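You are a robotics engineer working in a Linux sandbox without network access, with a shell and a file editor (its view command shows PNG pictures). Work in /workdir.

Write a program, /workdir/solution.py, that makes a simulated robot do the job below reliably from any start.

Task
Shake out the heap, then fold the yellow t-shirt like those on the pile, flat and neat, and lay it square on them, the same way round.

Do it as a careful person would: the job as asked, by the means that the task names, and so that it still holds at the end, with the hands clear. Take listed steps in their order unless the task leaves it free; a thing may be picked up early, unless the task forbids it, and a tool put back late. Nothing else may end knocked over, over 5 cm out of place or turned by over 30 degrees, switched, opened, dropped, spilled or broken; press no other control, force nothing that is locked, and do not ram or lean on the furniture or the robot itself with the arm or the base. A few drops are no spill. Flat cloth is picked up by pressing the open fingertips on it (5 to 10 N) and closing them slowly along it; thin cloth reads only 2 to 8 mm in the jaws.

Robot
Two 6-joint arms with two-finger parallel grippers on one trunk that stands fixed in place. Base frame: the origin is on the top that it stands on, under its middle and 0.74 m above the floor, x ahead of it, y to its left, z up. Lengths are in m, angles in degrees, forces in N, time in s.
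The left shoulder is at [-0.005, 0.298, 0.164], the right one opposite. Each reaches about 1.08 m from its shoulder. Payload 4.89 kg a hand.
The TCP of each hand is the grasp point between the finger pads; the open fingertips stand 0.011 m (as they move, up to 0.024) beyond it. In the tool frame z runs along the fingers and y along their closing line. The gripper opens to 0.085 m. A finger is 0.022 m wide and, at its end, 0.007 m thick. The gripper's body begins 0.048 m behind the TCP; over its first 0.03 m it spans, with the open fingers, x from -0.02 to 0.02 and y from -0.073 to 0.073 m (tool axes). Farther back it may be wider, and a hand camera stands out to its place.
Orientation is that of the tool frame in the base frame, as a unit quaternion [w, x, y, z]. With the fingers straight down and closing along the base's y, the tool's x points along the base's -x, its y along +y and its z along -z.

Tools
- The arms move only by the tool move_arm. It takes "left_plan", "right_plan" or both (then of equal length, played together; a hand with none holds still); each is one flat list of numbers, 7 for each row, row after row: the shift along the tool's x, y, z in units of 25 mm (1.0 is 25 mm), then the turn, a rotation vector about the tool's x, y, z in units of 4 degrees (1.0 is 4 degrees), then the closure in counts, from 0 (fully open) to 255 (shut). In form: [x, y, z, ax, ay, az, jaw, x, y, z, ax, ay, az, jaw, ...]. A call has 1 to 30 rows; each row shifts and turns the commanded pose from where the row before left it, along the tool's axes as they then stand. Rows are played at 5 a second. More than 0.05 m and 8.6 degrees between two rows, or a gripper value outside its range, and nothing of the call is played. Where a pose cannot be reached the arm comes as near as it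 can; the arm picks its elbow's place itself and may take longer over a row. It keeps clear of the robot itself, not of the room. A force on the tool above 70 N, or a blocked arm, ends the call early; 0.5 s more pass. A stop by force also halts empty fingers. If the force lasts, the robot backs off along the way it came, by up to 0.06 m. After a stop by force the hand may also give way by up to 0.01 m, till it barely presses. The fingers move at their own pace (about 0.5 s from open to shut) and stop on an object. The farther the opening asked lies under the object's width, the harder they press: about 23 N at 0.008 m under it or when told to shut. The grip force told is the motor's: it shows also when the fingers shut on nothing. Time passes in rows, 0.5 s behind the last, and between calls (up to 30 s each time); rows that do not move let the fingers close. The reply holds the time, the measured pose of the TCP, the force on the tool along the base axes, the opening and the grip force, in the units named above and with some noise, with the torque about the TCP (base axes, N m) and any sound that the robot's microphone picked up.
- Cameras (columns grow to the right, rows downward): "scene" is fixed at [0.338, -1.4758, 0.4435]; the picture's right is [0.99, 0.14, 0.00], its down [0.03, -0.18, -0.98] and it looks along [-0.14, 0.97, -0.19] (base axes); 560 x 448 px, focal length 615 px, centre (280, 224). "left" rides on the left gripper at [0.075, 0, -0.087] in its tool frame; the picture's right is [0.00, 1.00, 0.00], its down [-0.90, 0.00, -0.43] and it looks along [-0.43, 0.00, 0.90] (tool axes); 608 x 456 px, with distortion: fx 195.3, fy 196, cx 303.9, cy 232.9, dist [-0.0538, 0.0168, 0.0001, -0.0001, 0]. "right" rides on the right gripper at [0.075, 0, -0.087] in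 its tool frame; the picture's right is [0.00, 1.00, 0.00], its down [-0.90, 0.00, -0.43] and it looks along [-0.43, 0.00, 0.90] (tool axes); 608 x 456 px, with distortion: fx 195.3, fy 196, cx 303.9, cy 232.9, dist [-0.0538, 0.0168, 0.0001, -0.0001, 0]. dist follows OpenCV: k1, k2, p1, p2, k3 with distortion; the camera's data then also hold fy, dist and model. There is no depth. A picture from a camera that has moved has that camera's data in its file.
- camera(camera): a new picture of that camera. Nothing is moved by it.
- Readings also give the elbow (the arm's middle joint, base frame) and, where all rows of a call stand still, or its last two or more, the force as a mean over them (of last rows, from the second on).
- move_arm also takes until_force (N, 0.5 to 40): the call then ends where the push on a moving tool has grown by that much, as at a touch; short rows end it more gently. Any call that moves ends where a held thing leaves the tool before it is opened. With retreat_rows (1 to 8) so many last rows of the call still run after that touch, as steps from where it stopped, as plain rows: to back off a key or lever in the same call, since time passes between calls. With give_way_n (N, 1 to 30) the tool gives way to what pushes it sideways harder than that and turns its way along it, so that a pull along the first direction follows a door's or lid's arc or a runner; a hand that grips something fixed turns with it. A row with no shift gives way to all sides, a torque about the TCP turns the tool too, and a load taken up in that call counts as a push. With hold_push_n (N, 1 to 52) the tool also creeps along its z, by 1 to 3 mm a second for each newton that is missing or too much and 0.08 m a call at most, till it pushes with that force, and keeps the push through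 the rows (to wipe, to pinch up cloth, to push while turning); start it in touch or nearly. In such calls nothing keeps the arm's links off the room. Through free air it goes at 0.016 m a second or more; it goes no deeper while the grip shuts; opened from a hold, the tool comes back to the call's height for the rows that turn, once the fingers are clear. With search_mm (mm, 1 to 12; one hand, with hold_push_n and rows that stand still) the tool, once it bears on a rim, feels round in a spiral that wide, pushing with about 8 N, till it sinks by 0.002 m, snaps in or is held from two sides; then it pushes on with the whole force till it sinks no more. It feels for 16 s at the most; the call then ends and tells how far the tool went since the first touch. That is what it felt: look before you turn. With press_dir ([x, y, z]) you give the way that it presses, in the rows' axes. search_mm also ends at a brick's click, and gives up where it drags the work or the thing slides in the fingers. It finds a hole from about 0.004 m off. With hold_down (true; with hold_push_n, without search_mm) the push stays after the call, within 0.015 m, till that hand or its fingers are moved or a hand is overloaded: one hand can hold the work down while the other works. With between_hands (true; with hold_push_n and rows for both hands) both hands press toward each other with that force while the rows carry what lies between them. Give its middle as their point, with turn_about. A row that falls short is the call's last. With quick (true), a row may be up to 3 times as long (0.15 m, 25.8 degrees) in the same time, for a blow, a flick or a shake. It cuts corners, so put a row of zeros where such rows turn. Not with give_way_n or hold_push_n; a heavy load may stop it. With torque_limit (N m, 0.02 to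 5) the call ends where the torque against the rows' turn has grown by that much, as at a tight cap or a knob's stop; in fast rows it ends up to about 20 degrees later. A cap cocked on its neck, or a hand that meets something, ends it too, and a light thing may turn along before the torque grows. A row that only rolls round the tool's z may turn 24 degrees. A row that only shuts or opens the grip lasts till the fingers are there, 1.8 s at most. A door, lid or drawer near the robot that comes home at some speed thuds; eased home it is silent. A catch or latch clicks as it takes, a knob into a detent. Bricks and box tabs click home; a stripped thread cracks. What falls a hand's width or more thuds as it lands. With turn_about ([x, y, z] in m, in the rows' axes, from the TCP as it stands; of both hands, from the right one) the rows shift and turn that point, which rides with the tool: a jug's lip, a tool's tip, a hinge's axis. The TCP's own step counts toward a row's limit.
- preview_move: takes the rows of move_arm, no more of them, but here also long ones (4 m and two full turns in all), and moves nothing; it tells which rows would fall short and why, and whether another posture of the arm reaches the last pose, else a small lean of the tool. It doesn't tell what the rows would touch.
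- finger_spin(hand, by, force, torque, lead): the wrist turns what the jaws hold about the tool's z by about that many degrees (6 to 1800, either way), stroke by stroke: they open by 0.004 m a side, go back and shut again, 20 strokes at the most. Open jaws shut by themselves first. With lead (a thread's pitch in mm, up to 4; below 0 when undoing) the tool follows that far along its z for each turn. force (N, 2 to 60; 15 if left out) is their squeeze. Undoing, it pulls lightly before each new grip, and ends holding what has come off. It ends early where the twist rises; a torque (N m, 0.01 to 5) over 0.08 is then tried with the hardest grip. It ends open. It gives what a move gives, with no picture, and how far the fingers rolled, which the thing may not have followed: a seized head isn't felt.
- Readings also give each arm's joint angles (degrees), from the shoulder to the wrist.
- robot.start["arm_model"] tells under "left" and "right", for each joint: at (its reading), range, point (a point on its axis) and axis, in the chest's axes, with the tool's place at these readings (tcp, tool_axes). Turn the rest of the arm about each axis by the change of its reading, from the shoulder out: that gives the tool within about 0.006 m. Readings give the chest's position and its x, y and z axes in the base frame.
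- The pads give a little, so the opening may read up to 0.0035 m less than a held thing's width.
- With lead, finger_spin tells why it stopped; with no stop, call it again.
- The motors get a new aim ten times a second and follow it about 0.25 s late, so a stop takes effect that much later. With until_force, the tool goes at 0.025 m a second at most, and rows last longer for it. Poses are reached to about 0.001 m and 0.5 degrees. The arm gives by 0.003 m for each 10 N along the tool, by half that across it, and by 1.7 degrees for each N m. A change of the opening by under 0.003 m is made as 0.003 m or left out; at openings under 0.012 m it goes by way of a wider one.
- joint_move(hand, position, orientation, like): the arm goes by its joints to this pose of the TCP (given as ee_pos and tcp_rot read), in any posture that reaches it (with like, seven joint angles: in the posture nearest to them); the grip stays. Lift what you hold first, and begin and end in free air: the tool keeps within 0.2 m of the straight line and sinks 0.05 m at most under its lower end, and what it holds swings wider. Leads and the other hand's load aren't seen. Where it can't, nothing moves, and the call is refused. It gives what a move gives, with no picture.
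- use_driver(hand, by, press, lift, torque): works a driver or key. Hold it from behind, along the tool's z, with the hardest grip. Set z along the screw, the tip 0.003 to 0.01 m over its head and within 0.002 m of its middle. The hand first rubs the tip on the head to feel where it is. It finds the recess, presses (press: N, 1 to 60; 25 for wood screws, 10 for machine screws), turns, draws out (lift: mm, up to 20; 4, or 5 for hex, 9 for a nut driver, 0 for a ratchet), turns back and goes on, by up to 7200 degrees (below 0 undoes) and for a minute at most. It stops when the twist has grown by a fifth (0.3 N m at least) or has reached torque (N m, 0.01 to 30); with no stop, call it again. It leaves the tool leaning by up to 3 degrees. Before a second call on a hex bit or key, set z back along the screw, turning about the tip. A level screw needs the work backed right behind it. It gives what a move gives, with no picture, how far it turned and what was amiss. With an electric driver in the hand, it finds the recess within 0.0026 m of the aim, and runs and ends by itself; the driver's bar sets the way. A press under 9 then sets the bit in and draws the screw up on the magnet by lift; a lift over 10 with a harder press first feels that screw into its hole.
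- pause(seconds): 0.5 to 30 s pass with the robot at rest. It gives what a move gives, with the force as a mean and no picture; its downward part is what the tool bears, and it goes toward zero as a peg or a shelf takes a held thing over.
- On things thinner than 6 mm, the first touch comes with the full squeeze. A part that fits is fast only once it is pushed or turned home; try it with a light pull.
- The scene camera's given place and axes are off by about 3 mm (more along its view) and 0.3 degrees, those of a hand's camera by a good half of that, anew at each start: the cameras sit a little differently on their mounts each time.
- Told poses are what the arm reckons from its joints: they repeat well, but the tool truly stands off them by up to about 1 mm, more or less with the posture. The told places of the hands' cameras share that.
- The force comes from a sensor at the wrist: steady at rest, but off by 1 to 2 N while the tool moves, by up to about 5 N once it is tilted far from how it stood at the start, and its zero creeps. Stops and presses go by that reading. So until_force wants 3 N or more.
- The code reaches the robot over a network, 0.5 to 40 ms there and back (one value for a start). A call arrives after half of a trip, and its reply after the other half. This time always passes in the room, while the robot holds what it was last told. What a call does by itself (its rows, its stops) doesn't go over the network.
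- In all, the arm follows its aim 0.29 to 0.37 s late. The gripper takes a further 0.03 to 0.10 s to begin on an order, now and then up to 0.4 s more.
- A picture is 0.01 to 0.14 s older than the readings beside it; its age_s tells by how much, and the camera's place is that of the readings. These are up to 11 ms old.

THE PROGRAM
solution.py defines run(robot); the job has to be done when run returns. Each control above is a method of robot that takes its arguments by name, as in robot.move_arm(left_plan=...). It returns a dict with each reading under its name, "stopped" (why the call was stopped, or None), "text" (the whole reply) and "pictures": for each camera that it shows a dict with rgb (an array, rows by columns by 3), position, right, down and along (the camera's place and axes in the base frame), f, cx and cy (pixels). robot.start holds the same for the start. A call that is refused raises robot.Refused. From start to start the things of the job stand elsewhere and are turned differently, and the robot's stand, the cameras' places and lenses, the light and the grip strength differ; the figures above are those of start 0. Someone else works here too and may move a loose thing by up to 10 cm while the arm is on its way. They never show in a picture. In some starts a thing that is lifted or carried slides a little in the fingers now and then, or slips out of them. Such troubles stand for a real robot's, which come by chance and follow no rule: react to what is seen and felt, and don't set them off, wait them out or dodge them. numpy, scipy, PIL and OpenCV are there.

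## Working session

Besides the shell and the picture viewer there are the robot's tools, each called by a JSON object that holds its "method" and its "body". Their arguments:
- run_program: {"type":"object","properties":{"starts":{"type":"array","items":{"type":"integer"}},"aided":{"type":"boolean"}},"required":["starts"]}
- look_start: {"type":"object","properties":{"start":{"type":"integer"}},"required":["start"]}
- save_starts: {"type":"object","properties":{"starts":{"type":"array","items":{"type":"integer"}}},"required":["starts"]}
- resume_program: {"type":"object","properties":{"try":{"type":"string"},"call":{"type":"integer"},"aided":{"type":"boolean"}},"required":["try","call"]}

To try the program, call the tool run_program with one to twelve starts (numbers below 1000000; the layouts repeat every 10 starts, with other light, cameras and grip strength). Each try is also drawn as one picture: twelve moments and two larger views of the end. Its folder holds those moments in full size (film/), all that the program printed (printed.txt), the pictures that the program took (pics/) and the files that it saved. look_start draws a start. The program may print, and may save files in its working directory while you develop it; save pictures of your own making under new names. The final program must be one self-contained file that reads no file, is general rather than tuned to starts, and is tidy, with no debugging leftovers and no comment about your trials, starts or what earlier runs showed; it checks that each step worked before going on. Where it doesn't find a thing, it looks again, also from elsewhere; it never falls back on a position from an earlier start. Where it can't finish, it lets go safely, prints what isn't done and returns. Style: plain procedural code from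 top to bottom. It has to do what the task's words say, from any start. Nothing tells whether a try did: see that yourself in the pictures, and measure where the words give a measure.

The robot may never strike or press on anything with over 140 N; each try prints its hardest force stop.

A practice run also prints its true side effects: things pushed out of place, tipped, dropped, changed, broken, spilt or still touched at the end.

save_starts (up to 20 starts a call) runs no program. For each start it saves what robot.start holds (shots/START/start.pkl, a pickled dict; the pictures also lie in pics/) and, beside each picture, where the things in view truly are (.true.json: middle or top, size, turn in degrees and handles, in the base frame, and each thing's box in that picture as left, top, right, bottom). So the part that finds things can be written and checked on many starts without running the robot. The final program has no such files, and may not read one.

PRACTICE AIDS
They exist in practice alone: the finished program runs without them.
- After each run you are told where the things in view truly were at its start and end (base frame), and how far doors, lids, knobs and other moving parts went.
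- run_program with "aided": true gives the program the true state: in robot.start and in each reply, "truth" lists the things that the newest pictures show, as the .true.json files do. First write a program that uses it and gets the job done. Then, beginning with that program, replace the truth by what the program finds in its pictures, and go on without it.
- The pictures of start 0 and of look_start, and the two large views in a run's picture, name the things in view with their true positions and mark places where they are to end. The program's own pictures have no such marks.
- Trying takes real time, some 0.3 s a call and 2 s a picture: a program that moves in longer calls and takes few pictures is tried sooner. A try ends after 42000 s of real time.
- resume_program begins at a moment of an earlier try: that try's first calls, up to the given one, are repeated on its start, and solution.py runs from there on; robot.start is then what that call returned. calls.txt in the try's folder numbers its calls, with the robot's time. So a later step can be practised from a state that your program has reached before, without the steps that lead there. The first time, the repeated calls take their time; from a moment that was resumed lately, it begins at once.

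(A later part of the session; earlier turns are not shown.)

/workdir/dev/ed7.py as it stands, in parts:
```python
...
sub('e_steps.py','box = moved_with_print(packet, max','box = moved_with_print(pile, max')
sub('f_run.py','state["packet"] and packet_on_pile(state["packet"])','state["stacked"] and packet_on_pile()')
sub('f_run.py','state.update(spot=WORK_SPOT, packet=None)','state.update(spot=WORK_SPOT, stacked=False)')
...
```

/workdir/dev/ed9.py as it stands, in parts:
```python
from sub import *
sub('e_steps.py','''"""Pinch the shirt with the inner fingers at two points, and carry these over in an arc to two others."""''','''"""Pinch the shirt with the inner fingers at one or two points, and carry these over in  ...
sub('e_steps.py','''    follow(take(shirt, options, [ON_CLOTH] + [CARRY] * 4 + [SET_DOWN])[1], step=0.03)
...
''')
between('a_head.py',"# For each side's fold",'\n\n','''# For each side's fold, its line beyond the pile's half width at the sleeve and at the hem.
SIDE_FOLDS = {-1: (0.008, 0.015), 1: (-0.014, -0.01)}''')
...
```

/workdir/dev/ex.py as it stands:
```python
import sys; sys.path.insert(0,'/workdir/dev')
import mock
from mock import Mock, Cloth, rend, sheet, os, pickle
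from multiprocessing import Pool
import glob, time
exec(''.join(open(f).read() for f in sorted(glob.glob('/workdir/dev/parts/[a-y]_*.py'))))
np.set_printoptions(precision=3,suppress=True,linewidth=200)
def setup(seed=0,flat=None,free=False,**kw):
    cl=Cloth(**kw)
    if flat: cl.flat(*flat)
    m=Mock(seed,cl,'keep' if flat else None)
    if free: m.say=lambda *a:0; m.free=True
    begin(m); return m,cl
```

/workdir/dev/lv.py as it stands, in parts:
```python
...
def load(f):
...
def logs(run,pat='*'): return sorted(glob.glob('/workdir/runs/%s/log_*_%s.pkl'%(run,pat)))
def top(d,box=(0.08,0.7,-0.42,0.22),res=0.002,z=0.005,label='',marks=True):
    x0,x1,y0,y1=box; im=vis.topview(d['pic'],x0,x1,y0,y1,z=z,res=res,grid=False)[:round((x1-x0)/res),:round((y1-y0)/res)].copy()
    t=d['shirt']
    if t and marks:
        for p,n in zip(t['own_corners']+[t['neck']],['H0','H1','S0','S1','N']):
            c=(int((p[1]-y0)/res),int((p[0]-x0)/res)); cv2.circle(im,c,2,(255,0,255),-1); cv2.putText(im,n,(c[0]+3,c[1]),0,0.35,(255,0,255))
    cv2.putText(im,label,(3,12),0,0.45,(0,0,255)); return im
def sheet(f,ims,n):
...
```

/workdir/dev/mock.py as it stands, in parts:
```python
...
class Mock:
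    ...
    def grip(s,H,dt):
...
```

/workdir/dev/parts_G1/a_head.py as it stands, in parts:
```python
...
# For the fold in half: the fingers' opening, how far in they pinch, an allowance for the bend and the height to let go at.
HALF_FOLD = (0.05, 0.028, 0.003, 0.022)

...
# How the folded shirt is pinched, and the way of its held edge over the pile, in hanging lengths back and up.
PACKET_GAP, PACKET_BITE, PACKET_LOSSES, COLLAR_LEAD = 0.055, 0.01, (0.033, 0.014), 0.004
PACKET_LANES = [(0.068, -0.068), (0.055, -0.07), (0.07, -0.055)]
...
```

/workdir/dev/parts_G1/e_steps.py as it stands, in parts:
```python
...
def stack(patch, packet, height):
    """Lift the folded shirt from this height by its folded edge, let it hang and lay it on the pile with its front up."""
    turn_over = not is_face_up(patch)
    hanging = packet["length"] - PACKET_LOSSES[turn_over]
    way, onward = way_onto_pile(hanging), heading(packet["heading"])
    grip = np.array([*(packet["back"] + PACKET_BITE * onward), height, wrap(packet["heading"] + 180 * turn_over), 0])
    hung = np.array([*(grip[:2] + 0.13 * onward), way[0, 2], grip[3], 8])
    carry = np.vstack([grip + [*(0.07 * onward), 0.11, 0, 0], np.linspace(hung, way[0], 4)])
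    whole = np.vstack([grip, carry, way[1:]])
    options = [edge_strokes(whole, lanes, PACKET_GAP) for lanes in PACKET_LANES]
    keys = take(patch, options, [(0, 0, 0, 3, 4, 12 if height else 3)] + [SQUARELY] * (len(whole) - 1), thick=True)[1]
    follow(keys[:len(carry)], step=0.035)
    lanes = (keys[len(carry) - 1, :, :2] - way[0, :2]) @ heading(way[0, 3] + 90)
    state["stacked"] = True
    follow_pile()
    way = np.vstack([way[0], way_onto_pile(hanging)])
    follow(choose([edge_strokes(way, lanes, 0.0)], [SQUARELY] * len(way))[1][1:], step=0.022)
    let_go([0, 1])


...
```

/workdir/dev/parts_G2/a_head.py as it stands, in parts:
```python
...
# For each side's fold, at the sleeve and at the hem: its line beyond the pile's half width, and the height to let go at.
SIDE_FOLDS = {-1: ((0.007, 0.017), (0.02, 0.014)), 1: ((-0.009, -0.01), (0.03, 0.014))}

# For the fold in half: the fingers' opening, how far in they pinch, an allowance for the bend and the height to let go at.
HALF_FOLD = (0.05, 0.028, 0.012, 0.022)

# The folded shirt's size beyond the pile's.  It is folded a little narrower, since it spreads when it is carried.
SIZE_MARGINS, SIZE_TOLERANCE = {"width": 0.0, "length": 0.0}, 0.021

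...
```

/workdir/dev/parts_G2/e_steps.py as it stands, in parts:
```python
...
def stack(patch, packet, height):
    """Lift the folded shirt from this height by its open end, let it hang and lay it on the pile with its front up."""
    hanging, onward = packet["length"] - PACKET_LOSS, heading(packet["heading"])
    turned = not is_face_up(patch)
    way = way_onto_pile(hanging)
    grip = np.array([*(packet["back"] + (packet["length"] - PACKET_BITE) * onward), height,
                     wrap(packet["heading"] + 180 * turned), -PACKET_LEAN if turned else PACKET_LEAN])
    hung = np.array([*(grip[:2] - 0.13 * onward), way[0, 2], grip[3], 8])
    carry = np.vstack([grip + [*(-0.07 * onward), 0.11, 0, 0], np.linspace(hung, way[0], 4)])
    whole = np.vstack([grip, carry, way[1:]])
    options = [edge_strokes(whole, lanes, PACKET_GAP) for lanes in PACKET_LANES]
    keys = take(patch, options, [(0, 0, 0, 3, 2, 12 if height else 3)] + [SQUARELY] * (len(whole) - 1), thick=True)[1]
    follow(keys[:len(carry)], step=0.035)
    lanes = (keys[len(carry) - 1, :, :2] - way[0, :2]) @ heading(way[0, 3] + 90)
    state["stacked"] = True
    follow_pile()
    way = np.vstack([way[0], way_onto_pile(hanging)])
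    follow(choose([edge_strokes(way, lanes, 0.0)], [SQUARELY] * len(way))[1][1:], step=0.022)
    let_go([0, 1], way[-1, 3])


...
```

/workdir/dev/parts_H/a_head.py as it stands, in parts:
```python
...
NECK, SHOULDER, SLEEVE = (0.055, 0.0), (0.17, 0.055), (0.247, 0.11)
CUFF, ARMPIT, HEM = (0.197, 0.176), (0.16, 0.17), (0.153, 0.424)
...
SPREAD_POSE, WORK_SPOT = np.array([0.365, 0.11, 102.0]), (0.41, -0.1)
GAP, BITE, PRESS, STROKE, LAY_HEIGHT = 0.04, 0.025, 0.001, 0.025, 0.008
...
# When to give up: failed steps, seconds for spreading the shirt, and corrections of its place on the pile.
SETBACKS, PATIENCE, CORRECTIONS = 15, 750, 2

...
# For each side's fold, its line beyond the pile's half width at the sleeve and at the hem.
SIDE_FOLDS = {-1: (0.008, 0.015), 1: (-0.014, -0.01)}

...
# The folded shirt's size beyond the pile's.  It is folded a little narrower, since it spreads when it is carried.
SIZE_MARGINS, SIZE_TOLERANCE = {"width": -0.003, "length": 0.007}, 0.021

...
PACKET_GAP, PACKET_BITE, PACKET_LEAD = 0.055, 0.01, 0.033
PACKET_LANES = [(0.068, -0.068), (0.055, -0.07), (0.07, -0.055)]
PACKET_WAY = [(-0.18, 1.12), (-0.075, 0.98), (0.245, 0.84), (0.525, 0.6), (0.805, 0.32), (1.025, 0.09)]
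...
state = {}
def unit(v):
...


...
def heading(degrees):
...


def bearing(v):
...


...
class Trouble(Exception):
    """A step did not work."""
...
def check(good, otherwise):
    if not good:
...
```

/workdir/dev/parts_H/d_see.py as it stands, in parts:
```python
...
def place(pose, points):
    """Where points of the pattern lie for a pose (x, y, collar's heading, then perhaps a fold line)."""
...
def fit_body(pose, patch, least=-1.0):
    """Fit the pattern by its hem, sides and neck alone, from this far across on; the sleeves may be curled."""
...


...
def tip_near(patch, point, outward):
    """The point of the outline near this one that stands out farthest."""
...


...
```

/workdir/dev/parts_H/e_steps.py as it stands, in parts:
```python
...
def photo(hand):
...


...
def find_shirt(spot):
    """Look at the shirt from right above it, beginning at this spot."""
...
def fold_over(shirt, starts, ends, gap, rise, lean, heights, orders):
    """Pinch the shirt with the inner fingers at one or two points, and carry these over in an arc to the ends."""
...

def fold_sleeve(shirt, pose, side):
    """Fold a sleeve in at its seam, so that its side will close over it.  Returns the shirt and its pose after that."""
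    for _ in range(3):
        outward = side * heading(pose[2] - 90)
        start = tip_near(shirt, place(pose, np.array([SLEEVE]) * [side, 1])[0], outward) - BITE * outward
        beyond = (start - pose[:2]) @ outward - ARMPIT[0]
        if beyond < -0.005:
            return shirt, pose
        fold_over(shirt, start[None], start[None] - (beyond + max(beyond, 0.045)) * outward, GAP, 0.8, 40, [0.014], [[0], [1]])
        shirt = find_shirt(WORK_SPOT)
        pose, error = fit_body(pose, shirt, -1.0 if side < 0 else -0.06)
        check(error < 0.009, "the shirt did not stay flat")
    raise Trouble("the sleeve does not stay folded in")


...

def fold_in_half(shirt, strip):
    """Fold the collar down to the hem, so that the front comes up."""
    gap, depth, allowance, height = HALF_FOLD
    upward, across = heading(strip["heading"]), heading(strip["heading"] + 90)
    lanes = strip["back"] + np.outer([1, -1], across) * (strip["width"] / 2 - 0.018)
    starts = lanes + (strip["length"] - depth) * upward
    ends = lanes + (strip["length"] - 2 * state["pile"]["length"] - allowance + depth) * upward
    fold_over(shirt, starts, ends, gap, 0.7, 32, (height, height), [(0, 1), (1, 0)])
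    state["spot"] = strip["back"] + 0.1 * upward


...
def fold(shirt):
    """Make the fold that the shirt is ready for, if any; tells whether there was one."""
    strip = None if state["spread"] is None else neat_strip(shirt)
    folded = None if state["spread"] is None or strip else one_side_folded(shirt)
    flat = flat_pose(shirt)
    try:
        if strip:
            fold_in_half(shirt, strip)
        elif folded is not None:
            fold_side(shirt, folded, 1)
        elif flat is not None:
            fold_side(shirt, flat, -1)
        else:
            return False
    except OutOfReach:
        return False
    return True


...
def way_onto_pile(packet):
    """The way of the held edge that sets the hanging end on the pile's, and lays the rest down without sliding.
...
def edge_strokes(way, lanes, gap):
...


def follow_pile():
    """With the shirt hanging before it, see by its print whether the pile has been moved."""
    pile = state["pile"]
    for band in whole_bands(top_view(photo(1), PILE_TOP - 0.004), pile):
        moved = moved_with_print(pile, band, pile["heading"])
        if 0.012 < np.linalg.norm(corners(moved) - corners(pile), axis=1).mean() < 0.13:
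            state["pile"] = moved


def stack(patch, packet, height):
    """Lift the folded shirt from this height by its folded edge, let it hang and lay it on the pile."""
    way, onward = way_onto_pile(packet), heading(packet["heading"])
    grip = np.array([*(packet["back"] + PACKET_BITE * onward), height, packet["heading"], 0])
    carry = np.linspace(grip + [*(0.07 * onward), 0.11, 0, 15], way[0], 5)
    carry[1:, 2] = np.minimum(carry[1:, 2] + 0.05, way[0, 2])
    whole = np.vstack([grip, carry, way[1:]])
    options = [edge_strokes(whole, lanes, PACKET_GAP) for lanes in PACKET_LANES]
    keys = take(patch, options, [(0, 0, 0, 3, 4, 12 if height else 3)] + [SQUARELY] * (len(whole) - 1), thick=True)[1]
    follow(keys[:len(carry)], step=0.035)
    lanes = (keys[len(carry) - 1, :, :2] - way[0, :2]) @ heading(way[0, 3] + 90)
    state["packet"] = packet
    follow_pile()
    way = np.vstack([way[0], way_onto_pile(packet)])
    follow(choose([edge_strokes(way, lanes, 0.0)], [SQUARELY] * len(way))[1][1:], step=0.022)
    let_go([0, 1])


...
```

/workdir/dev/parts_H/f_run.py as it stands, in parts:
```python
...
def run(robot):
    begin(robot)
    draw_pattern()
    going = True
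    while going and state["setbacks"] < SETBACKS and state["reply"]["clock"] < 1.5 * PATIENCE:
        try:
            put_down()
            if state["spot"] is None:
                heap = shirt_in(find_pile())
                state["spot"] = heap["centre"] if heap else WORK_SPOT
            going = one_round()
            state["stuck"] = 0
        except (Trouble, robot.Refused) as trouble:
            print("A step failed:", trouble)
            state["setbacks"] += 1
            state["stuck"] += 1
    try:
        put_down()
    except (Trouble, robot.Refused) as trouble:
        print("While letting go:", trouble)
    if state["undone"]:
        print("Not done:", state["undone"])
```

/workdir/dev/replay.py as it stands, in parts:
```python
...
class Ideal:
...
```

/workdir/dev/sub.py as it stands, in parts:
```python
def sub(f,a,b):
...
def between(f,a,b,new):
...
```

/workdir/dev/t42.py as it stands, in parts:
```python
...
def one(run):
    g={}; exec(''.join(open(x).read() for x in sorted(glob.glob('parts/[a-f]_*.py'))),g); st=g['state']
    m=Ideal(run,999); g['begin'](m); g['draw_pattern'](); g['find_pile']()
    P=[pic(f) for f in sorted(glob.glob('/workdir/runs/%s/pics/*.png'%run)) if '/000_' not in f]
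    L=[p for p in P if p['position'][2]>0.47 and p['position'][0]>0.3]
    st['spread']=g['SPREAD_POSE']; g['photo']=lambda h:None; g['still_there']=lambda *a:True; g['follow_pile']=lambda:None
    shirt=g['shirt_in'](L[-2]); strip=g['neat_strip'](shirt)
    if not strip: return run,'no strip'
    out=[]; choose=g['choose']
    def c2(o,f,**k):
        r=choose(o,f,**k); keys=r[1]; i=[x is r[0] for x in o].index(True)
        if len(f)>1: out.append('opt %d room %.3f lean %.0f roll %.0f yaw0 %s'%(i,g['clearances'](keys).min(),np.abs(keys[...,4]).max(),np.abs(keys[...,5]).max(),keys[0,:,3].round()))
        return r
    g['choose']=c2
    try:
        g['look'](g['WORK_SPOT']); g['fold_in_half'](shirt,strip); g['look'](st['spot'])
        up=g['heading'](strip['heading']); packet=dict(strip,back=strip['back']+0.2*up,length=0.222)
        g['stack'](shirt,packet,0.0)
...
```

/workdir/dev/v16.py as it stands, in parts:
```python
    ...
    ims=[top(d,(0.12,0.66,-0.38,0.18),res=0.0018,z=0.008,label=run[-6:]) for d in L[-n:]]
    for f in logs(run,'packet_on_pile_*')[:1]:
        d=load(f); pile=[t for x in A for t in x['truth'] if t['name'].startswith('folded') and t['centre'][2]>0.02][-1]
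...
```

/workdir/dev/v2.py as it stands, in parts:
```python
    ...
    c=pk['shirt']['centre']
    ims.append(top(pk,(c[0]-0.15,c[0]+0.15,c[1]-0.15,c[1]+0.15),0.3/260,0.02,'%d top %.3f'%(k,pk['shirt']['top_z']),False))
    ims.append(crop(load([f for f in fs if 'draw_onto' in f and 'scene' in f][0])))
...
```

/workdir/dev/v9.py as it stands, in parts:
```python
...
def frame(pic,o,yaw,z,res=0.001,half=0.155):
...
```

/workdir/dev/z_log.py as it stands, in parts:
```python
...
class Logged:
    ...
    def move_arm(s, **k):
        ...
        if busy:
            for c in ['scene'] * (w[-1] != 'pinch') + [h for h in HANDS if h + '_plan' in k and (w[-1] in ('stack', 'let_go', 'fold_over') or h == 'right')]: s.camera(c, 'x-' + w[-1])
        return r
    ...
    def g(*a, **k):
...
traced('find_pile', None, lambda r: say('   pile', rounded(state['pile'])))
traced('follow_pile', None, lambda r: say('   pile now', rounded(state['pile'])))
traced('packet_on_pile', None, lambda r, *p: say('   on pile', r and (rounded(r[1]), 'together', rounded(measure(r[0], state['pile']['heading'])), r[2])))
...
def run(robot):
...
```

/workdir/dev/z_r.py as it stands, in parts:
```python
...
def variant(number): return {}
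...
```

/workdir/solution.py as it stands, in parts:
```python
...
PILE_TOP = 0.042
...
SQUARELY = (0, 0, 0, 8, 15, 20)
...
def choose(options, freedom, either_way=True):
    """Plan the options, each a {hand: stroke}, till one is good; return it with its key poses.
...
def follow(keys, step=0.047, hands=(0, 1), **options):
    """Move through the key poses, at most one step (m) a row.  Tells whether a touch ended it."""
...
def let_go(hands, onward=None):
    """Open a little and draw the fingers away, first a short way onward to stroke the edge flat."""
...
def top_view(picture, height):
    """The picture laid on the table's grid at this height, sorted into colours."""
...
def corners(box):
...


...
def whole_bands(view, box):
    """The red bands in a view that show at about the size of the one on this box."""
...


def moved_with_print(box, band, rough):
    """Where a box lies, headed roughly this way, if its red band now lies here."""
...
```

View /tmp/a.png

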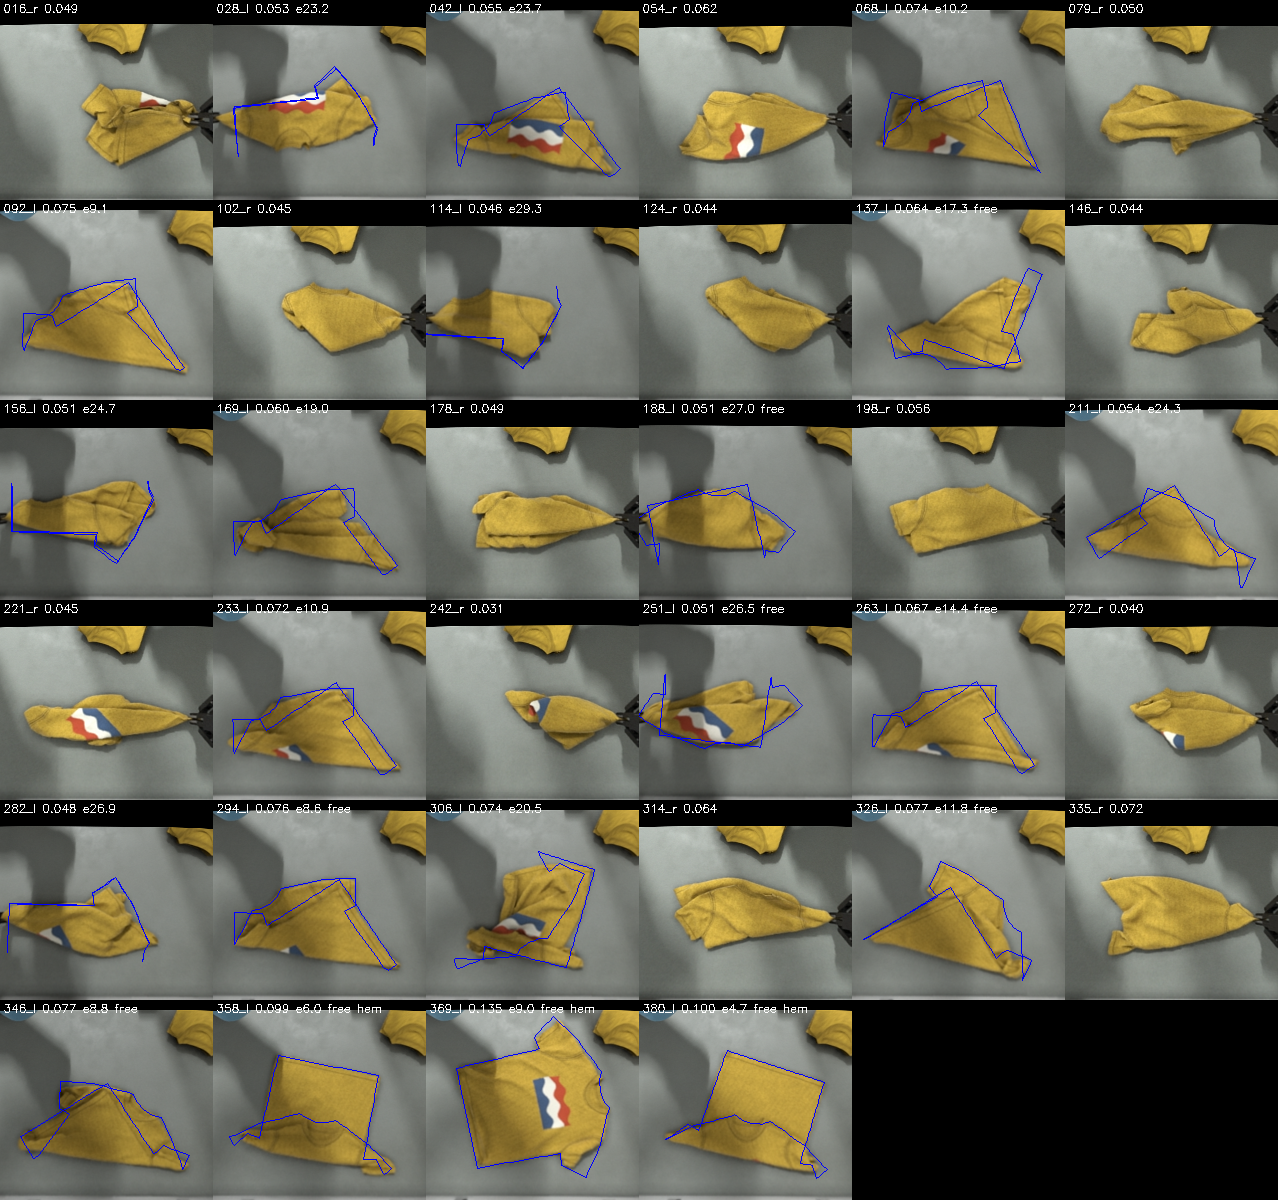

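```bash
cd /workdir/dev; cat > ed10.py <<'EOF'
from sub import *
import shutil,os
def patience():
    sub('a_head.py','SETBACKS, PATIENCE, CORRECTIONS = 15, 750, 2','SETBACKS, PATIENCE, CORRECTIONS = 15, 1050, 2')
    sub('f_run.py','< 1.5 * PATIENCE','< 1.25 * PATIENCE')
# M: the second sleeve is folded in first
patience()
between('e_steps.py','def fold_sleeve(','def fold_in_half(','''def fold_sleeve(shirt, pose):
    """Fold the second sleeve in, so that its side will close over it.  Returns the shirt and its pose after that."""
    for _ in range(3):
        outward = heading(pose[2] - 90)
        start = tip_near(shirt, place(pose, [SLEEVE])[0], outward) - BITE * outward
        across = (start - pose[:2]) @ outward
        if across < ARMPIT[0] - 0.008:
            return shirt, pose
        fold_over(shirt, start[None], start[None] + (SLEEVE_IN - across) * outward, GAP, 0.8, 40, [0.016], [[0], [1]])
        shirt = find_shirt(WORK_SPOT)
        pose, error = fit_body(pose, shirt, -0.06)
        check(error < 0.009, "the shirt did not stay flat")
    raise Trouble("the sleeve does not stay folded in")


def fold_side(shirt, pose, side):
    """Fold a side and its sleeve over the back, along a line that gives the pile's width."""
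    upward, outward = heading(pose[2]), side * heading(pose[2] - 90)
    sleeve, corner = place(pose, np.array([SLEEVE if side < 0 else (ARMPIT[0], SLEEVE[1]), HEM]) * [side, 1])
    starts = np.array([tip_near(shirt, sleeve, outward) - 0.003 * upward,
                       tip_near(shirt, corner, unit(outward - upward)) + 0.017 * upward]) - BITE * outward
    line = place(pose, [(0, SLEEVE[1]), (0, HEM[1])]) + np.outer(state["pile"]["width"] / 2 + np.array(SIDE_FOLDS[side]), outward)
    normal = heading(bearing(line[0] - line[1]) + 90)
    state["spread"] = pose
    fold_over(shirt, starts, starts - 2 * np.outer((starts - line[0]) @ normal, normal), GAP, 0.8, 40, (0.02, 0.014), [(0, 1)])


''')
sub('e_steps.py','fold_side(shirt, folded, 1)','fold_side(*fold_sleeve(shirt, folded), 1)')
sub('a_head.py','SIDE_FOLDS = {-1: (0.008, 0.015), 1: (-0.014, -0.01)}','SIDE_FOLDS, SLEEVE_IN = {-1: (-0.003, 0.014), 1: (-0.019, -0.01)}, 0.1')
sub('a_head.py','{"width": -0.003, "length": 0.007}','{"width": -0.005, "length": 0.007}')
shutil.copytree('parts','parts_M',dirs_exist_ok=True)
# B: hem up, turned over
shutil.copytree('parts_G1','parts',dirs_exist_ok=True)
patience()
sub('a_head.py','HALF_FOLD = (0.05, 0.028, 0.003, 0.022)','HALF_FOLD = (0.05, 0.028, 0.012, 0.022)')
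sub('a_head.py','(0.033, 0.014), 0.004','(0.033, 0.016), 0.002')
sub('a_head.py','{-1: ((0.007, 0.017), (0.02, 0.014)), 1: ((-0.009, -0.01), (0.03, 0.014))}','{-1: ((0.006, 0.005), (0.02, 0.014)), 1: ((-0.009, -0.022), (0.03, 0.014))}')
sub('a_head.py','{"width": 0.0, "length": 0.0}','{"width": -0.006, "length": 0.004}')
sub('e_steps.py','(strip["width"] / 2 - 0.018)','(strip["width"] / 2 - 0.028)')
sub('e_steps.py','''    hung = np.array([*(grip[:2] + 0.13 * onward), way[0, 2], grip[3], 8])
    carry = np.vstack([grip + [*(0.07 * onward), 0.11, 0, 0], np.linspace(hung, way[0], 4)])''','''    hung = np.array([*(grip[:2] + LIFT[1] * onward), way[0, 2], grip[3], 8])
    carry = np.vstack([grip + [*(LIFT[0] * onward), 0.11, 0, 0], np.linspace(hung, way[0], 4)])''')
sub('a_head.py','PACKET_LANES = ','LIFT = (0.07, 0.13)\nPACKET_LANES = ')
shutil.copytree('parts','parts_N',dirs_exist_ok=True)
EOF
python ed10.py; python t42.py | cut -c1-170 | head -8; python t42.py | grep -c TROUBLE; cp parts_M/* parts/; python t45.py | cut -c1-170 | head -8;  python t45.py | grep -c TROUBLE
```

```text
017_start78 [0.148 0.194] -21 0.43 0.171 ['opt 0 room 0.034 lean 36 roll 28 yaw0 [-170.   10.]', 'opt 0 room 0.031 lean 25 roll 33 yaw0 [-170.   10.]', 'opt 0 room 0.030 
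017_start79 [0.12  0.197] 19 0.434 0.187 ['opt 0 room 0.035 lean 35 roll 16 yaw0 [-167.   13.]', 'opt 0 room 0.034 lean 20 roll 17 yaw0 [-167.   13.]', 'opt 0 room 0.035 
017_start80 [0.153 0.179] -14 0.437 0.169 ['opt 0 room 0.033 lean 34 roll 26 yaw0 [-170.   10.]', 'opt 0 room 0.034 lean 17 roll 24 yaw0 [-171.   10.]', 'opt 0 room 0.035
017_start81 [0.114 0.189] -2 0.433 0.161 ['opt 0 room 0.033 lean 33 roll 35 yaw0 [-171.    9.]', 'opt 1 room 0.032 lean 24 roll 29 yaw0 [-171.    9.]', 'opt 0 room 0.035 
017_start82 [0.091 0.182] -5 0.436 0.174 ['opt 0 room 0.034 lean 34 roll 23 yaw0 [-167.   13.]', 'opt 0 room 0.034 lean 28 roll 15 yaw0 [-167.   13.]', 'opt 0 room 0.035 
017_start83 [0.131 0.205] -16 0.438 0.169 ['opt 0 room 0.034 lean 34 roll 23 yaw0 [-167.   13.]', 'opt 2 room 0.032 lean 25 roll 39 yaw0 [-168.   12.]', 'TROUBLE the hand
017_start85 [0.125 0.176] 10 0.432 0.169 ['opt 0 room 0.032 lean 35 roll 25 yaw0 [-168.   12.]', 'opt 0 room 0.034 lean 20 roll 17 yaw0 [-168.   12.]', 'opt 0 room 0.035 
017_start86 [0.125 0.202] -3 0.435 0.171 ['opt 0 room 0.034 lean 36 roll 27 yaw0 [-172.    8.]', 'opt 0 room 0.034 lean 25 roll 26 yaw0 [-172.    8.]', 'opt 0 room 0.035 
1
017_start78 ['reach 0.243', '[0, 1] 0.033 l40 r42', 'reach 0.204', '[0, 1] 0.036 l40 r6']
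017_start79 ['reach 0.201', '[0, 1] 0.032 l40 r48', 'reach 0.197', '[0, 1] 0.035 l40 r9']
017_start80 ['reach 0.183', '[0, 1] 0.033 l40 r44', 'reach 0.183', '[0, 1] 0.035 l40 r11']
017_start81 ['reach 0.238', '[0, 1] 0.033 l40 r42', 'reach 0.199', '[0, 1] 0.035 l40 r12']
017_start82 ['reach 0.199', '[0, 1] 0.032 l40 r55', 'reach 0.239', '[0, 1] 0.035 l40 r9']
017_start83 ['reach 0.189', '[0, 1] 0.033 l40 r52', 'reach 0.206', '[0, 1] 0.035 l40 r13']
017_start85 ['reach 0.205', '[0, 1] 0.032 l40 r48', 'reach 0.197', '[0, 1] 0.035 l40 r9']
017_start86 ['reach 0.211', '[0, 1] 0.033 l40 r48', 'reach 0.191', '[0, 1] 0.035 l40 r10']
0
```

```bash
cd /workdir/dev; cat > ed11.py <<'EOF'
from sub import *
import shutil
for name,key,arg in (('parts_N','    state["stacked"] = True\n','hanging'),('parts_M','    state["packet"] = packet\n','packet')):
    shutil.copytree(name,'parts',dirs_exist_ok=True)
    if name=='parts_N': sub('e_steps.py','(strip["width"] / 2 - 0.028)','(strip["width"] / 2 - 0.022)')
    between('e_steps.py','def follow_pile(','def stack(','''def pile_has_moved():
    """With the shirt hanging before it, see by its print whether the pile has been moved, and note its new place."""
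    pile = state["pile"]
    for band in whole_bands(top_view(photo(1), PILE_TOP - 0.004), pile):
        moved = moved_with_print(pile, band, pile["heading"])
        if 0.012 < np.linalg.norm(corners(moved) - corners(pile), axis=1).mean() < 0.13:
            state["pile"] = moved
    return state["pile"] is not pile


''')
    between('e_steps.py','    lanes = (keys[len(carry) - 1, :, :2]','    let_go([0, 1])\n',key+'''    keys = keys[len(carry) - 1:]
    if pile_has_moved():
        lanes = (keys[0, :, :2] - way[0, :2]) @ heading(way[0, 3] + 90)
        way = np.vstack([way[0], way_onto_pile(%s)])
        keys = choose([edge_strokes(way, lanes, 0.0)], [SQUARELY] * len(way))[1]
    follow(keys[1:], step=0.022)
'''%arg)
    shutil.copytree('parts',name,dirs_exist_ok=True)
EOF
python ed11.py; sed -i "s/g\['follow_pile'\]/g['pile_has_moved']/" t42.py fuzz.py; sed -i "s/traced('follow_pile'/traced('pile_has_moved'/; s/^traced('fold_sleeve'.*/if 'fold_sleeve' in G: traced('fold_sleeve', None, lambda r, s, p: say('   sleeve in', r[1], 'reach %.3f' % ((r[0]['outline'] - r[1][:2]) @ heading(r[1][2] - 90)).max()))/" z_log.py
sed -i "s/for c in \['scene'\] \* (w\[-1\] != 'pinch') + \[h for h in HANDS if h + '_plan' in k and (w\[-1\] in ('stack', 'let_go', 'fold_over') or h == 'right')\]: s.camera/for c in [h for h in HANDS if h + '_plan' in k and ('stack' in w or 'fold_over' in w) and w[-1] != 'pinch']: s.camera/" z_log.py; grep -n "s.camera(c" z_log.py
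cp parts_N/* parts/; python t42.py | grep -c TROUBLE; cp parts_M/* parts/; python t42.py | grep -c TROUBLE
cat > two.py <<'EOF'
"""a practice file that runs one of two programs, by the start's number"""
import glob
def src(parts,var):
    return ''.join(open(x).read() for x in sorted(glob.glob(parts+'/[a-f]_*.py')))+'\nSPREAD_HOURS, FOLD_HOURS = 2.7, 3.8\ndef variant(number): return %s\n'%var+open('z_log.py').read()
S={0:src('parts_M','{}'),1:src('parts_N',"{'LIFT': (0.07, 0.13) if number % 4 == 1 else (-0.02, 0.0)}")}
open('/workdir/solution.py','w').write('import os\nS = %r\ndef run(robot):\n    here = os.getcwd(); n = int(here.split("start")[-1]) if "start" in here else 0\n    g = {}; exec(S[n %% 2], g); print("MN"[n %% 2]); g["run"](robot)\n'%S)
EOF
python two.py; cat smoke3.py | head -40
```

```text
25:            for c in [h for h in HANDS if h + '_plan' in k and ('stack' in w or 'fold_over' in w) and w[-1] != 'pinch']: s.camera(c, 'x-' + w[-1])
0
0
"""as smoke.py, telling where the path check fires"""
import mock,sys,os,io,contextlib,traceback,time,numpy as np
from multiprocessing import Pool
np.set_printoptions(precision=3,suppress=True,linewidth=220)
def one(seed):
    d='/tmp/smoke/start%d'%seed; os.system('rm -rf %s; mkdir -p %s'%(d,d)); os.chdir(d); g={}; exec(open('/workdir/solution.py').read(),g); t=time.time()
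    m=mock.Mock(seed,mock.Cloth(h=0.016,dt=0.001,B=4e-6),slip=float(os.environ.get('SLIP',0))); g['PATIENCE']=int(os.environ.get('PATIENCE',300)); lr=g['leaves_room']
    def lr2(room,enough):
        if room<0.012 and enough<0.01:
            fr=sys._getframe(1); rows=np.array(fr.f_locals['rows']); c=g['clearances'](rows); i=c.min(1).argmin()
            print('TIGHT t=%.0f %.3f item %d row %d/%d'%(m.t,room,c[i].argmin(),i,len(rows)),[f.name for f in traceback.extract_stack()[-7:-1]],g['state']['holding'],'\n   ',*rows[i],'\n   from',*g['state']['poses'],'\n   to',*rows[-1])
        return lr(room,enough)
    g['leaves_room']=lr2
    with open('printed.txt','w') as out, contextlib.redirect_stdout(out):
        try: g['run'](m)
        except Exception: traceback.print_exc(file=out)
        print('t=%.0f awake %.0f cpu %.0f'%(m.t,m.awake,time.time()-t))
if __name__=='__main__': Pool(2).map(one,[int(a) for a in sys.argv[1:]],1)
```

```bash
cd /workdir/dev; python - <<'EOF'
from lv import *
top={}; exec(open('/workdir/solution.py').read(),top)
from replay import Ideal,Done
for k,run in ((0,'022_start96'),(1,'019_start96')):
    import os; os.makedirs('/tmp/chk',exist_ok=True); os.chdir('/tmp/chk'); os.system('rm -f /tmp/chk/*')
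    g={}; exec(top['S'][k],g)
    fs=[f for f in sorted(glob.glob('/workdir/runs/%s/log_*'%run)) if 'x-' not in f and '_end_' not in f]
    if k==0: fs=fs[:2]+fs[4:]
    m=Ideal('018_start96',999); pics=[load(f)['pic'] for f in fs]; print([f.split('log_')[1][:14] for f in fs])
    def camera(camera):
        if sys._getframe(2).f_code.co_name!='photo': return dict(pictures={camera:dict(last[0])})
        last[0]=pics.pop(0); return dict(pictures={camera:dict(last[0])})
    last=[pics[0]]; m.camera=camera; mv=m.move_arm; m.move_arm=lambda **k:dict(mv(**k),**{h+'_contact_force':[0,0,0] for h in('left','right')})
    b=g['begin']
    def begin(r): b(r); g['state'].update(lays=[0]*5,spread=g['SPREAD_POSE'] if k else None)
    g['begin']=begin; g['still_there']=lambda *a:g['photo'](0) and True
    try: g['run'](m)
    except IndexError as e: print('out of pictures')
    os.system("grep -E '>>|on pile|pile now|sleeve in|TROUBLE|end' trace.txt | cut -c1-150")
EOF
```

```text
   0.0     1 #4   >> fold_over [[0.197, -0.073], [0.33, -0.317]] [[0.407, -0.032], [0.375, -0.309]] 40.0
   0.0     2 #16  >> fold_over [[0.576, 0.056]] [[0.465, 0.029]] 40.0
   0.0     2 #27     sleeve in [  0.362   0.104 102.23 ] reach 0.164
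   0.0     2 #27  >> fold_over [[0.52, 0.03], [0.568, -0.263]] [[0.386, -0.003], [0.48, -0.284]] 40.0
   0.0     4 #39  >> fold_over [[0.29, 0.045], [0.439, 0.081]] [[0.376, -0.307], [0.525, -0.27]] 32.0
   0.0     6 #53  >> stack
   0.0     8 #62     pile now {'heading': -2.49, 'back': [0.021, 0.208], 'length': 0.213, 'width': 0.178, 'centre': [0.128, 0.203], 'ragged': 0.002, '
   0.0     8 #70     on pile ({'heading': 0.571, 'back': [0.011, 0.197], 'length': 0.224, 'width': 0.191, 'centre': [0.123, 0.198], 'ragged': 0.004, '
   0.0     8 #72  end
   0.0     1 #4   >> fold_over [[0.376, -0.31], [0.511, -0.281]] [[0.298, 0.05], [0.433, 0.079]] 32.0
   0.0     3 #18  >> stack
   0.0     5 #27     pile now {'heading': -2.49, 'back': [0.02, 0.208], 'length': 0.214, 'width': 0.178, 'centre': [0.127, 0.203], 'ragged': 0.002, 'f
   0.0     5 #35     on pile ({'heading': -6.794, 'back': [0.04, 0.212], 'length': 0.214, 'width': 0.178, 'centre': [0.146, 0.199], 'ragged': 0.002, '
   0.0     5 #37  end
['002_look_left.', '004_look_left.', '019_still_ther', '033_look_left.', '035_still_ther', '046_look_left.', '048_still_ther', '062_look_left.', '064_still_ther', '078_look_left.', '080_look_left.', '082_still_ther', '093_follow_pil', '103_packet_on_']
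{}
['002_look_left.', '004_look_left.', '006_still_ther', '020_look_left.', '022_look_left.', '024_still_ther', '035_follow_pil', '045_packet_on_']
{'LIFT': (-0.02, 0.0)}
```

{"method": "run_program", "body": {"starts": [200,201,202,203,204,205,206,207,208,209,213,214], "aided": true}}

```text
start 200: the program ran to its end; ended at 326 s after 160 calls; force stops 0; side effects: none; picture: runs/023_start200/film.png
truly, at the start (base frame, m): yellow t-shirt middle [0.166, -0.209, 0.03], its own corners (two of the hem, then the upper outer ends) [[0.203, -0.225, 0.001], [0.151, -0.228, 0.001], [0.053, -0.229, 0.001], [0.206, -0.15, 0.001]], the middle of its top edge [0.147, -0.223, 0.046], 20% lying open; folded yellow t-shirt middle [0.151, 0.176, 0.031], turned -105.0 degrees
truly, at the end (base frame, m): yellow t-shirt middle [0.151, 0.187, 0.055], its own corners (two of the hem, then the upper outer ends) [[0.243, 0.179, 0.057], [0.233, 0.091, 0.049], [0.193, 0.176, 0.07], [0.162, 0.202, 0.058]], the middle of its top edge [0.256, 0.159, 0.048], 28% lying open; folded yellow t-shirt middle [0.151, 0.176, 0.031], turned -105.0 degrees; folded yellow t-shirt middle [0.149, 0.179, 0.01], turned -107.0 degrees
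M
{}

start 201: the program ran to its end; ended at 193 s after 102 calls; force stops 0; side effects: none; picture: runs/023_start201/film.png
truly, at the start (base frame, m): yellow t-shirt middle [0.166, -0.209, 0.03], its own corners (two of the hem, then the upper outer ends) [[0.203, -0.225, 0.001], [0.151, -0.228, 0.001], [0.053, -0.229, 0.001], [0.206, -0.15, 0.001]], the middle of its top edge [0.147, -0.223, 0.046], 20% lying open
truly, at the end (base frame, m): yellow t-shirt middle [0.093, 0.193, 0.057], its own corners (two of the hem, then the upper outer ends) [[0.181, 0.203, 0.049], [0.182, 0.135, 0.05], [0.142, 0.232, 0.071], [0.103, 0.223, 0.051]], the middle of its top edge [0.199, 0.187, 0.043], 25% lying open; folded yellow t-shirt middle [0.106, 0.189, 0.031], turned -92.0 degrees; folded yellow t-shirt middle [0.104, 0.189, 0.01], turned -95.0 degrees
N
{'LIFT': (0.07, 0.13)}

start 202: the program ran to its end; ended at 228 s after 122 calls; force stops 0; side effects: none; picture: runs/023_start202/film.png
truly, at the start (base frame, m): yellow t-shirt middle [0.166, -0.209, 0.03], its own corners (two of the hem, then the upper outer ends) [[0.203, -0.225, 0.001], [0.151, -0.228, 0.001], [0.053, -0.229, 0.001], [0.206, -0.15, 0.001]], the middle of its top edge [0.147, -0.223, 0.046], 20% lying open
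truly, at the end (base frame, m): yellow t-shirt middle [0.085, 0.191, 0.055], its own corners (two of the hem, then the upper outer ends) [[0.167, 0.208, 0.059], [0.16, 0.126, 0.048], [0.104, 0.217, 0.061], [0.107, 0.175, 0.049]], the middle of its top edge [0.2, 0.177, 0.046], 28% lying open; folded yellow t-shirt middle [0.09, 0.182, 0.031], turned -95.0 degrees; folded yellow t-shirt middle [0.088, 0.181, 0.01], turned -98.0 degrees
M
{}

start 203: the program ran to its end; ended at 237 s after 122 calls; force stops 0; side effects: none; picture: runs/023_start203/film.png
truly, at the start (base frame, m): yellow t-shirt middle [0.166, -0.209, 0.03], its own corners (two of the hem, then the upper outer ends) [[0.203, -0.225, 0.001], [0.151, -0.228, 0.001], [0.053, -0.229, 0.001], [0.206, -0.15, 0.001]], the middle of its top edge [0.147, -0.223, 0.046], 20% lying open
truly, at the end (base frame, m): yellow t-shirt middle [0.11, 0.215, 0.058], its own corners (two of the hem, then the upper outer ends) [[0.205, 0.209, 0.05], [0.161, 0.122, 0.053], [0.16, 0.176, 0.057], [0.149, 0.238, 0.059]], the middle of its top edge [0.214, 0.184, 0.044], 26% lying open; folded yellow t-shirt middle [0.13, 0.205, 0.031], turned -107.0 degrees; folded yellow t-shirt middle [0.128, 0.209, 0.01], turned -109.0 degrees
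N
{'LIFT': (-0.02, 0.0)}

start 204: the program ran to its end; ended at 283 s after 142 calls; force stops 0; side effects: none; picture: runs/023_start204/film.png
truly, at the start (base frame, m): yellow t-shirt middle [0.137, -0.201, 0.03], its own corners (two of the hem, then the upper outer ends) [[0.145, -0.272, 0.002], [0.139, -0.217, 0.001], [0.239, -0.165, 0.001], [0.062, -0.261, 0.001]], the middle of its top edge [0.164, -0.114, 0.004], 20% lying open
truly, at the end (base frame, m): yellow t-shirt middle [0.092, 0.19, 0.056], its own corners (two of the hem, then the upper outer ends) [[0.168, 0.22, 0.055], [0.177, 0.152, 0.052], [0.142, 0.187, 0.047], [0.105, 0.243, 0.072]], the middle of its top edge [0.208, 0.215, 0.04], 28% lying open; folded yellow t-shirt middle [0.099, 0.179, 0.031], turned -77.0 degrees; folded yellow t-shirt middle [0.098, 0.188, 0.01], turned -80.0 degrees
M
{}

start 205: the program ran to its end; ended at 323 s after 158 calls; force stops 0; side effects: none; picture: runs/023_start205/film.png
truly, at the start (base frame, m): yellow t-shirt middle [0.166, -0.209, 0.03], its own corners (two of the hem, then the upper outer ends) [[0.203, -0.225, 0.001], [0.151, -0.228, 0.001], [0.053, -0.229, 0.001], [0.206, -0.15, 0.001]], the middle of its top edge [0.147, -0.223, 0.046], 20% lying open
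truly, at the end (base frame, m): yellow t-shirt middle [0.112, 0.176, 0.056], its own corners (two of the hem, then the upper outer ends) [[0.199, 0.213, 0.058], [0.212, 0.15, 0.05], [0.161, 0.166, 0.057], [0.129, 0.195, 0.051]], the middle of its top edge [0.221, 0.191, 0.046], 25% lying open; folded yellow t-shirt middle [0.123, 0.176, 0.031], turned -81.0 degrees; folded yellow t-shirt middle [0.122, 0.185, 0.01], turned -83.0 degrees
N
{'LIFT': (0.07, 0.13)}

start 206: the program ran to its end; ended at 257 s after 133 calls; force stops 0; side effects: none; picture: runs/023_start206/film.png
truly, at the start (base frame, m): yellow t-shirt middle [0.137, -0.201, 0.03], its own corners (two of the hem, then the upper outer ends) [[0.145, -0.272, 0.002], [0.139, -0.217, 0.001], [0.239, -0.165, 0.001], [0.062, -0.261, 0.001]], the middle of its top edge [0.164, -0.115, 0.004], 20% lying open
truly, at the end (base frame, m): yellow t-shirt middle [0.118, 0.211, 0.055], its own corners (two of the hem, then the upper outer ends) [[0.204, 0.241, 0.053], [0.202, 0.155, 0.051], [0.176, 0.186, 0.061], [0.136, 0.234, 0.067]], the middle of its top edge [0.227, 0.211, 0.043], 28% lying open; folded yellow t-shirt middle [0.123, 0.204, 0.031], turned -93.0 degrees; folded yellow t-shirt middle [0.121, 0.205, 0.01], turned -96.0 degrees
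M
{}

start 207: the program ran to its end; ended at 212 s after 113 calls; force stops 0; side effects: none; picture: runs/023_start207/film.png
truly, at the start (base frame, m): yellow t-shirt middle [0.137, -0.201, 0.03], its own corners (two of the hem, then the upper outer ends) [[0.145, -0.272, 0.002], [0.139, -0.217, 0.001], [0.239, -0.165, 0.001], [0.062, -0.261, 0.001]], the middle of its top edge [0.164, -0.114, 0.004], 20% lying open
truly, at the end (base frame, m): yellow t-shirt middle [0.115, 0.209, 0.058], its own corners (two of the hem, then the upper outer ends) [[0.205, 0.276, 0.046], [0.218, 0.176, 0.054], [0.141, 0.253, 0.066], [0.17, 0.161, 0.068]], the middle of its top edge [0.216, 0.248, 0.044], 25% lying open; folded yellow t-shirt middle [0.122, 0.216, 0.031], turned -76.0 degrees; folded yellow t-shirt middle [0.12, 0.225, 0.01], turned -78.0 degrees
N
{'LIFT': (-0.02, 0.0)}
A step failed: the shirt slipped out of the left hand

start 208: the program ran to its end; ended at 287 s after 141 calls; force stops 0; side effects: none; picture: runs/023_start208/film.png
truly, at the start (base frame, m): yellow t-shirt middle [0.137, -0.201, 0.03], its own corners (two of the hem, then the upper outer ends) [[0.145, -0.272, 0.002], [0.139, -0.217, 0.001], [0.239, -0.165, 0.001], [0.062, -0.261, 0.001]], the middle of its top edge [0.164, -0.114, 0.004], 20% lying open; folded yellow t-shirt middle [0.148, 0.191, 0.031], turned -111.0 degrees
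truly, at the end (base frame, m): yellow t-shirt middle [0.144, 0.199, 0.055], its own corners (two of the hem, then the upper outer ends) [[0.233, 0.206, 0.051], [0.206, 0.125, 0.054], [0.181, 0.162, 0.05], [0.164, 0.198, 0.067]], the middle of its top edge [0.252, 0.172, 0.043], 28% lying open; folded yellow t-shirt middle [0.147, 0.191, 0.031], turned -111.0 degrees; folded yellow t-shirt middle [0.146, 0.198, 0.01], turned -114.0 degrees
M
{}

start 209: the program ran to its end; ended at 192 s after 100 calls; force stops 0; side effects: none; picture: runs/023_start209/film.png
truly, at the start (base frame, m): yellow t-shirt middle [0.137, -0.201, 0.03], its own corners (two of the hem, then the upper outer ends) [[0.145, -0.272, 0.002], [0.139, -0.217, 0.001], [0.239, -0.165, 0.001], [0.062, -0.261, 0.001]], the middle of its top edge [0.164, -0.114, 0.004], 20% lying open
truly, at the end (base frame, m): yellow t-shirt middle [0.102, 0.191, 0.057], its own corners (two of the hem, then the upper outer ends) [[0.181, 0.232, 0.054], [0.206, 0.178, 0.057], [0.107, 0.215, 0.056], [0.129, 0.214, 0.056]], the middle of its top edge [0.201, 0.218, 0.044], 26% lying open; folded yellow t-shirt middle [0.117, 0.197, 0.031], turned -72.0 degrees; folded yellow t-shirt middle [0.115, 0.204, 0.01], turned -75.0 degrees
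N
{'LIFT': (0.07, 0.13)}

start 213: the program ran to its end; ended at 211 s after 109 calls; force stops 0; side effects: none; picture: runs/023_start213/film.png
truly, at the start (base frame, m): yellow t-shirt middle [0.166, -0.209, 0.03], its own corners (two of the hem, then the upper outer ends) [[0.203, -0.225, 0.001], [0.151, -0.228, 0.001], [0.053, -0.229, 0.001], [0.206, -0.15, 0.001]], the middle of its top edge [0.147, -0.223, 0.046], 20% lying open
truly, at the end (base frame, m): yellow t-shirt middle [0.112, 0.215, 0.058], its own corners (two of the hem, then the upper outer ends) [[0.216, 0.24, 0.047], [0.181, 0.156, 0.047], [0.161, 0.205, 0.075], [0.126, 0.166, 0.059]], the middle of its top edge [0.214, 0.167, 0.043], 26% lying open; folded yellow t-shirt middle [0.127, 0.206, 0.031], turned -107.0 degrees; folded yellow t-shirt middle [0.125, 0.21, 0.01], turned -109.0 degrees
N
{'LIFT': (0.07, 0.13)}

start 214: the program ran to its end; ended at 193 s after 102 calls; force stops 0; side effects: none; picture: runs/023_start214/film.png
truly, at the start (base frame, m): yellow t-shirt middle [0.137, -0.201, 0.03], its own corners (two of the hem, then the upper outer ends) [[0.145, -0.272, 0.002], [0.139, -0.217, 0.001], [0.239, -0.165, 0.001], [0.062, -0.261, 0.001]], the middle of its top edge [0.164, -0.114, 0.004], 20% lying open
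truly, at the end (base frame, m): yellow t-shirt middle [0.097, 0.175, 0.055], its own corners (two of the hem, then the upper outer ends) [[0.155, 0.202, 0.065], [0.187, 0.175, 0.059], [0.111, 0.197, 0.06], [0.125, 0.189, 0.049]], the middle of its top edge [0.205, 0.201, 0.043], 29% lying open; folded yellow t-shirt middle [0.099, 0.179, 0.031], turned -77.0 degrees; folded yellow t-shirt middle [0.098, 0.188, 0.01], turned -80.0 degrees
M
{}
```

```bash
cd /workdir/dev; cat parts_F2/[a-f]_*.py > ../solution.py; ls ../runs | tail -12 | tr '\n' ' '
```

```text
023_start200 023_start201 023_start202 023_start203 023_start204 023_start205 023_start206 023_start207 023_start208 023_start209 023_start213 023_start214 
```

```bash
cd /workdir/dev; wc -l ../solution.py; cat > v17.py <<'EOF'
"""v17.py run...: the packets on the pile in logged tries"""
from lv import *
from v9 import frame
rows=[]
for run in sys.argv[1:]:
    A=[load(f) for f in logs(run,'look_*')]; pile=[t for x in A for t in x['truth'] if t['name'].startswith('folded') and t['centre'][2]>0.02][-1]
    for f in logs(run,'packet_on_pile_*'):
        d=load(f); im,px=frame(d['pic'],np.array(pile['centre'][:2]),pile['yaw']+90,0.052,res=0.0008)
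        for p in d['shirt']['corners']: cv2.circle(im,px(np.array(p)),2,(255,0,255),-1)
        for p in d['shirt']['own_corners']+[d['shirt']['neck']]: cv2.circle(im,px(np.array(p)),2,(0,255,255),-1)
        cv2.putText(im,run[-3:]+' top %.3f'%d['shirt']['top_z'],(3,12),0,0.45,(0,0,255)); rows.append(im)
sheet('/tmp/a.png',rows,3)
EOF
python v17.py 023_start{200,202,204,206,208,214}; cp /tmp/a.png /tmp/a1.png; python v17.py 023_start{201,203,205,207,209,213}; cp /tmp/a.png /tmp/a2.png
```

```text
1199 ../solution.py
```

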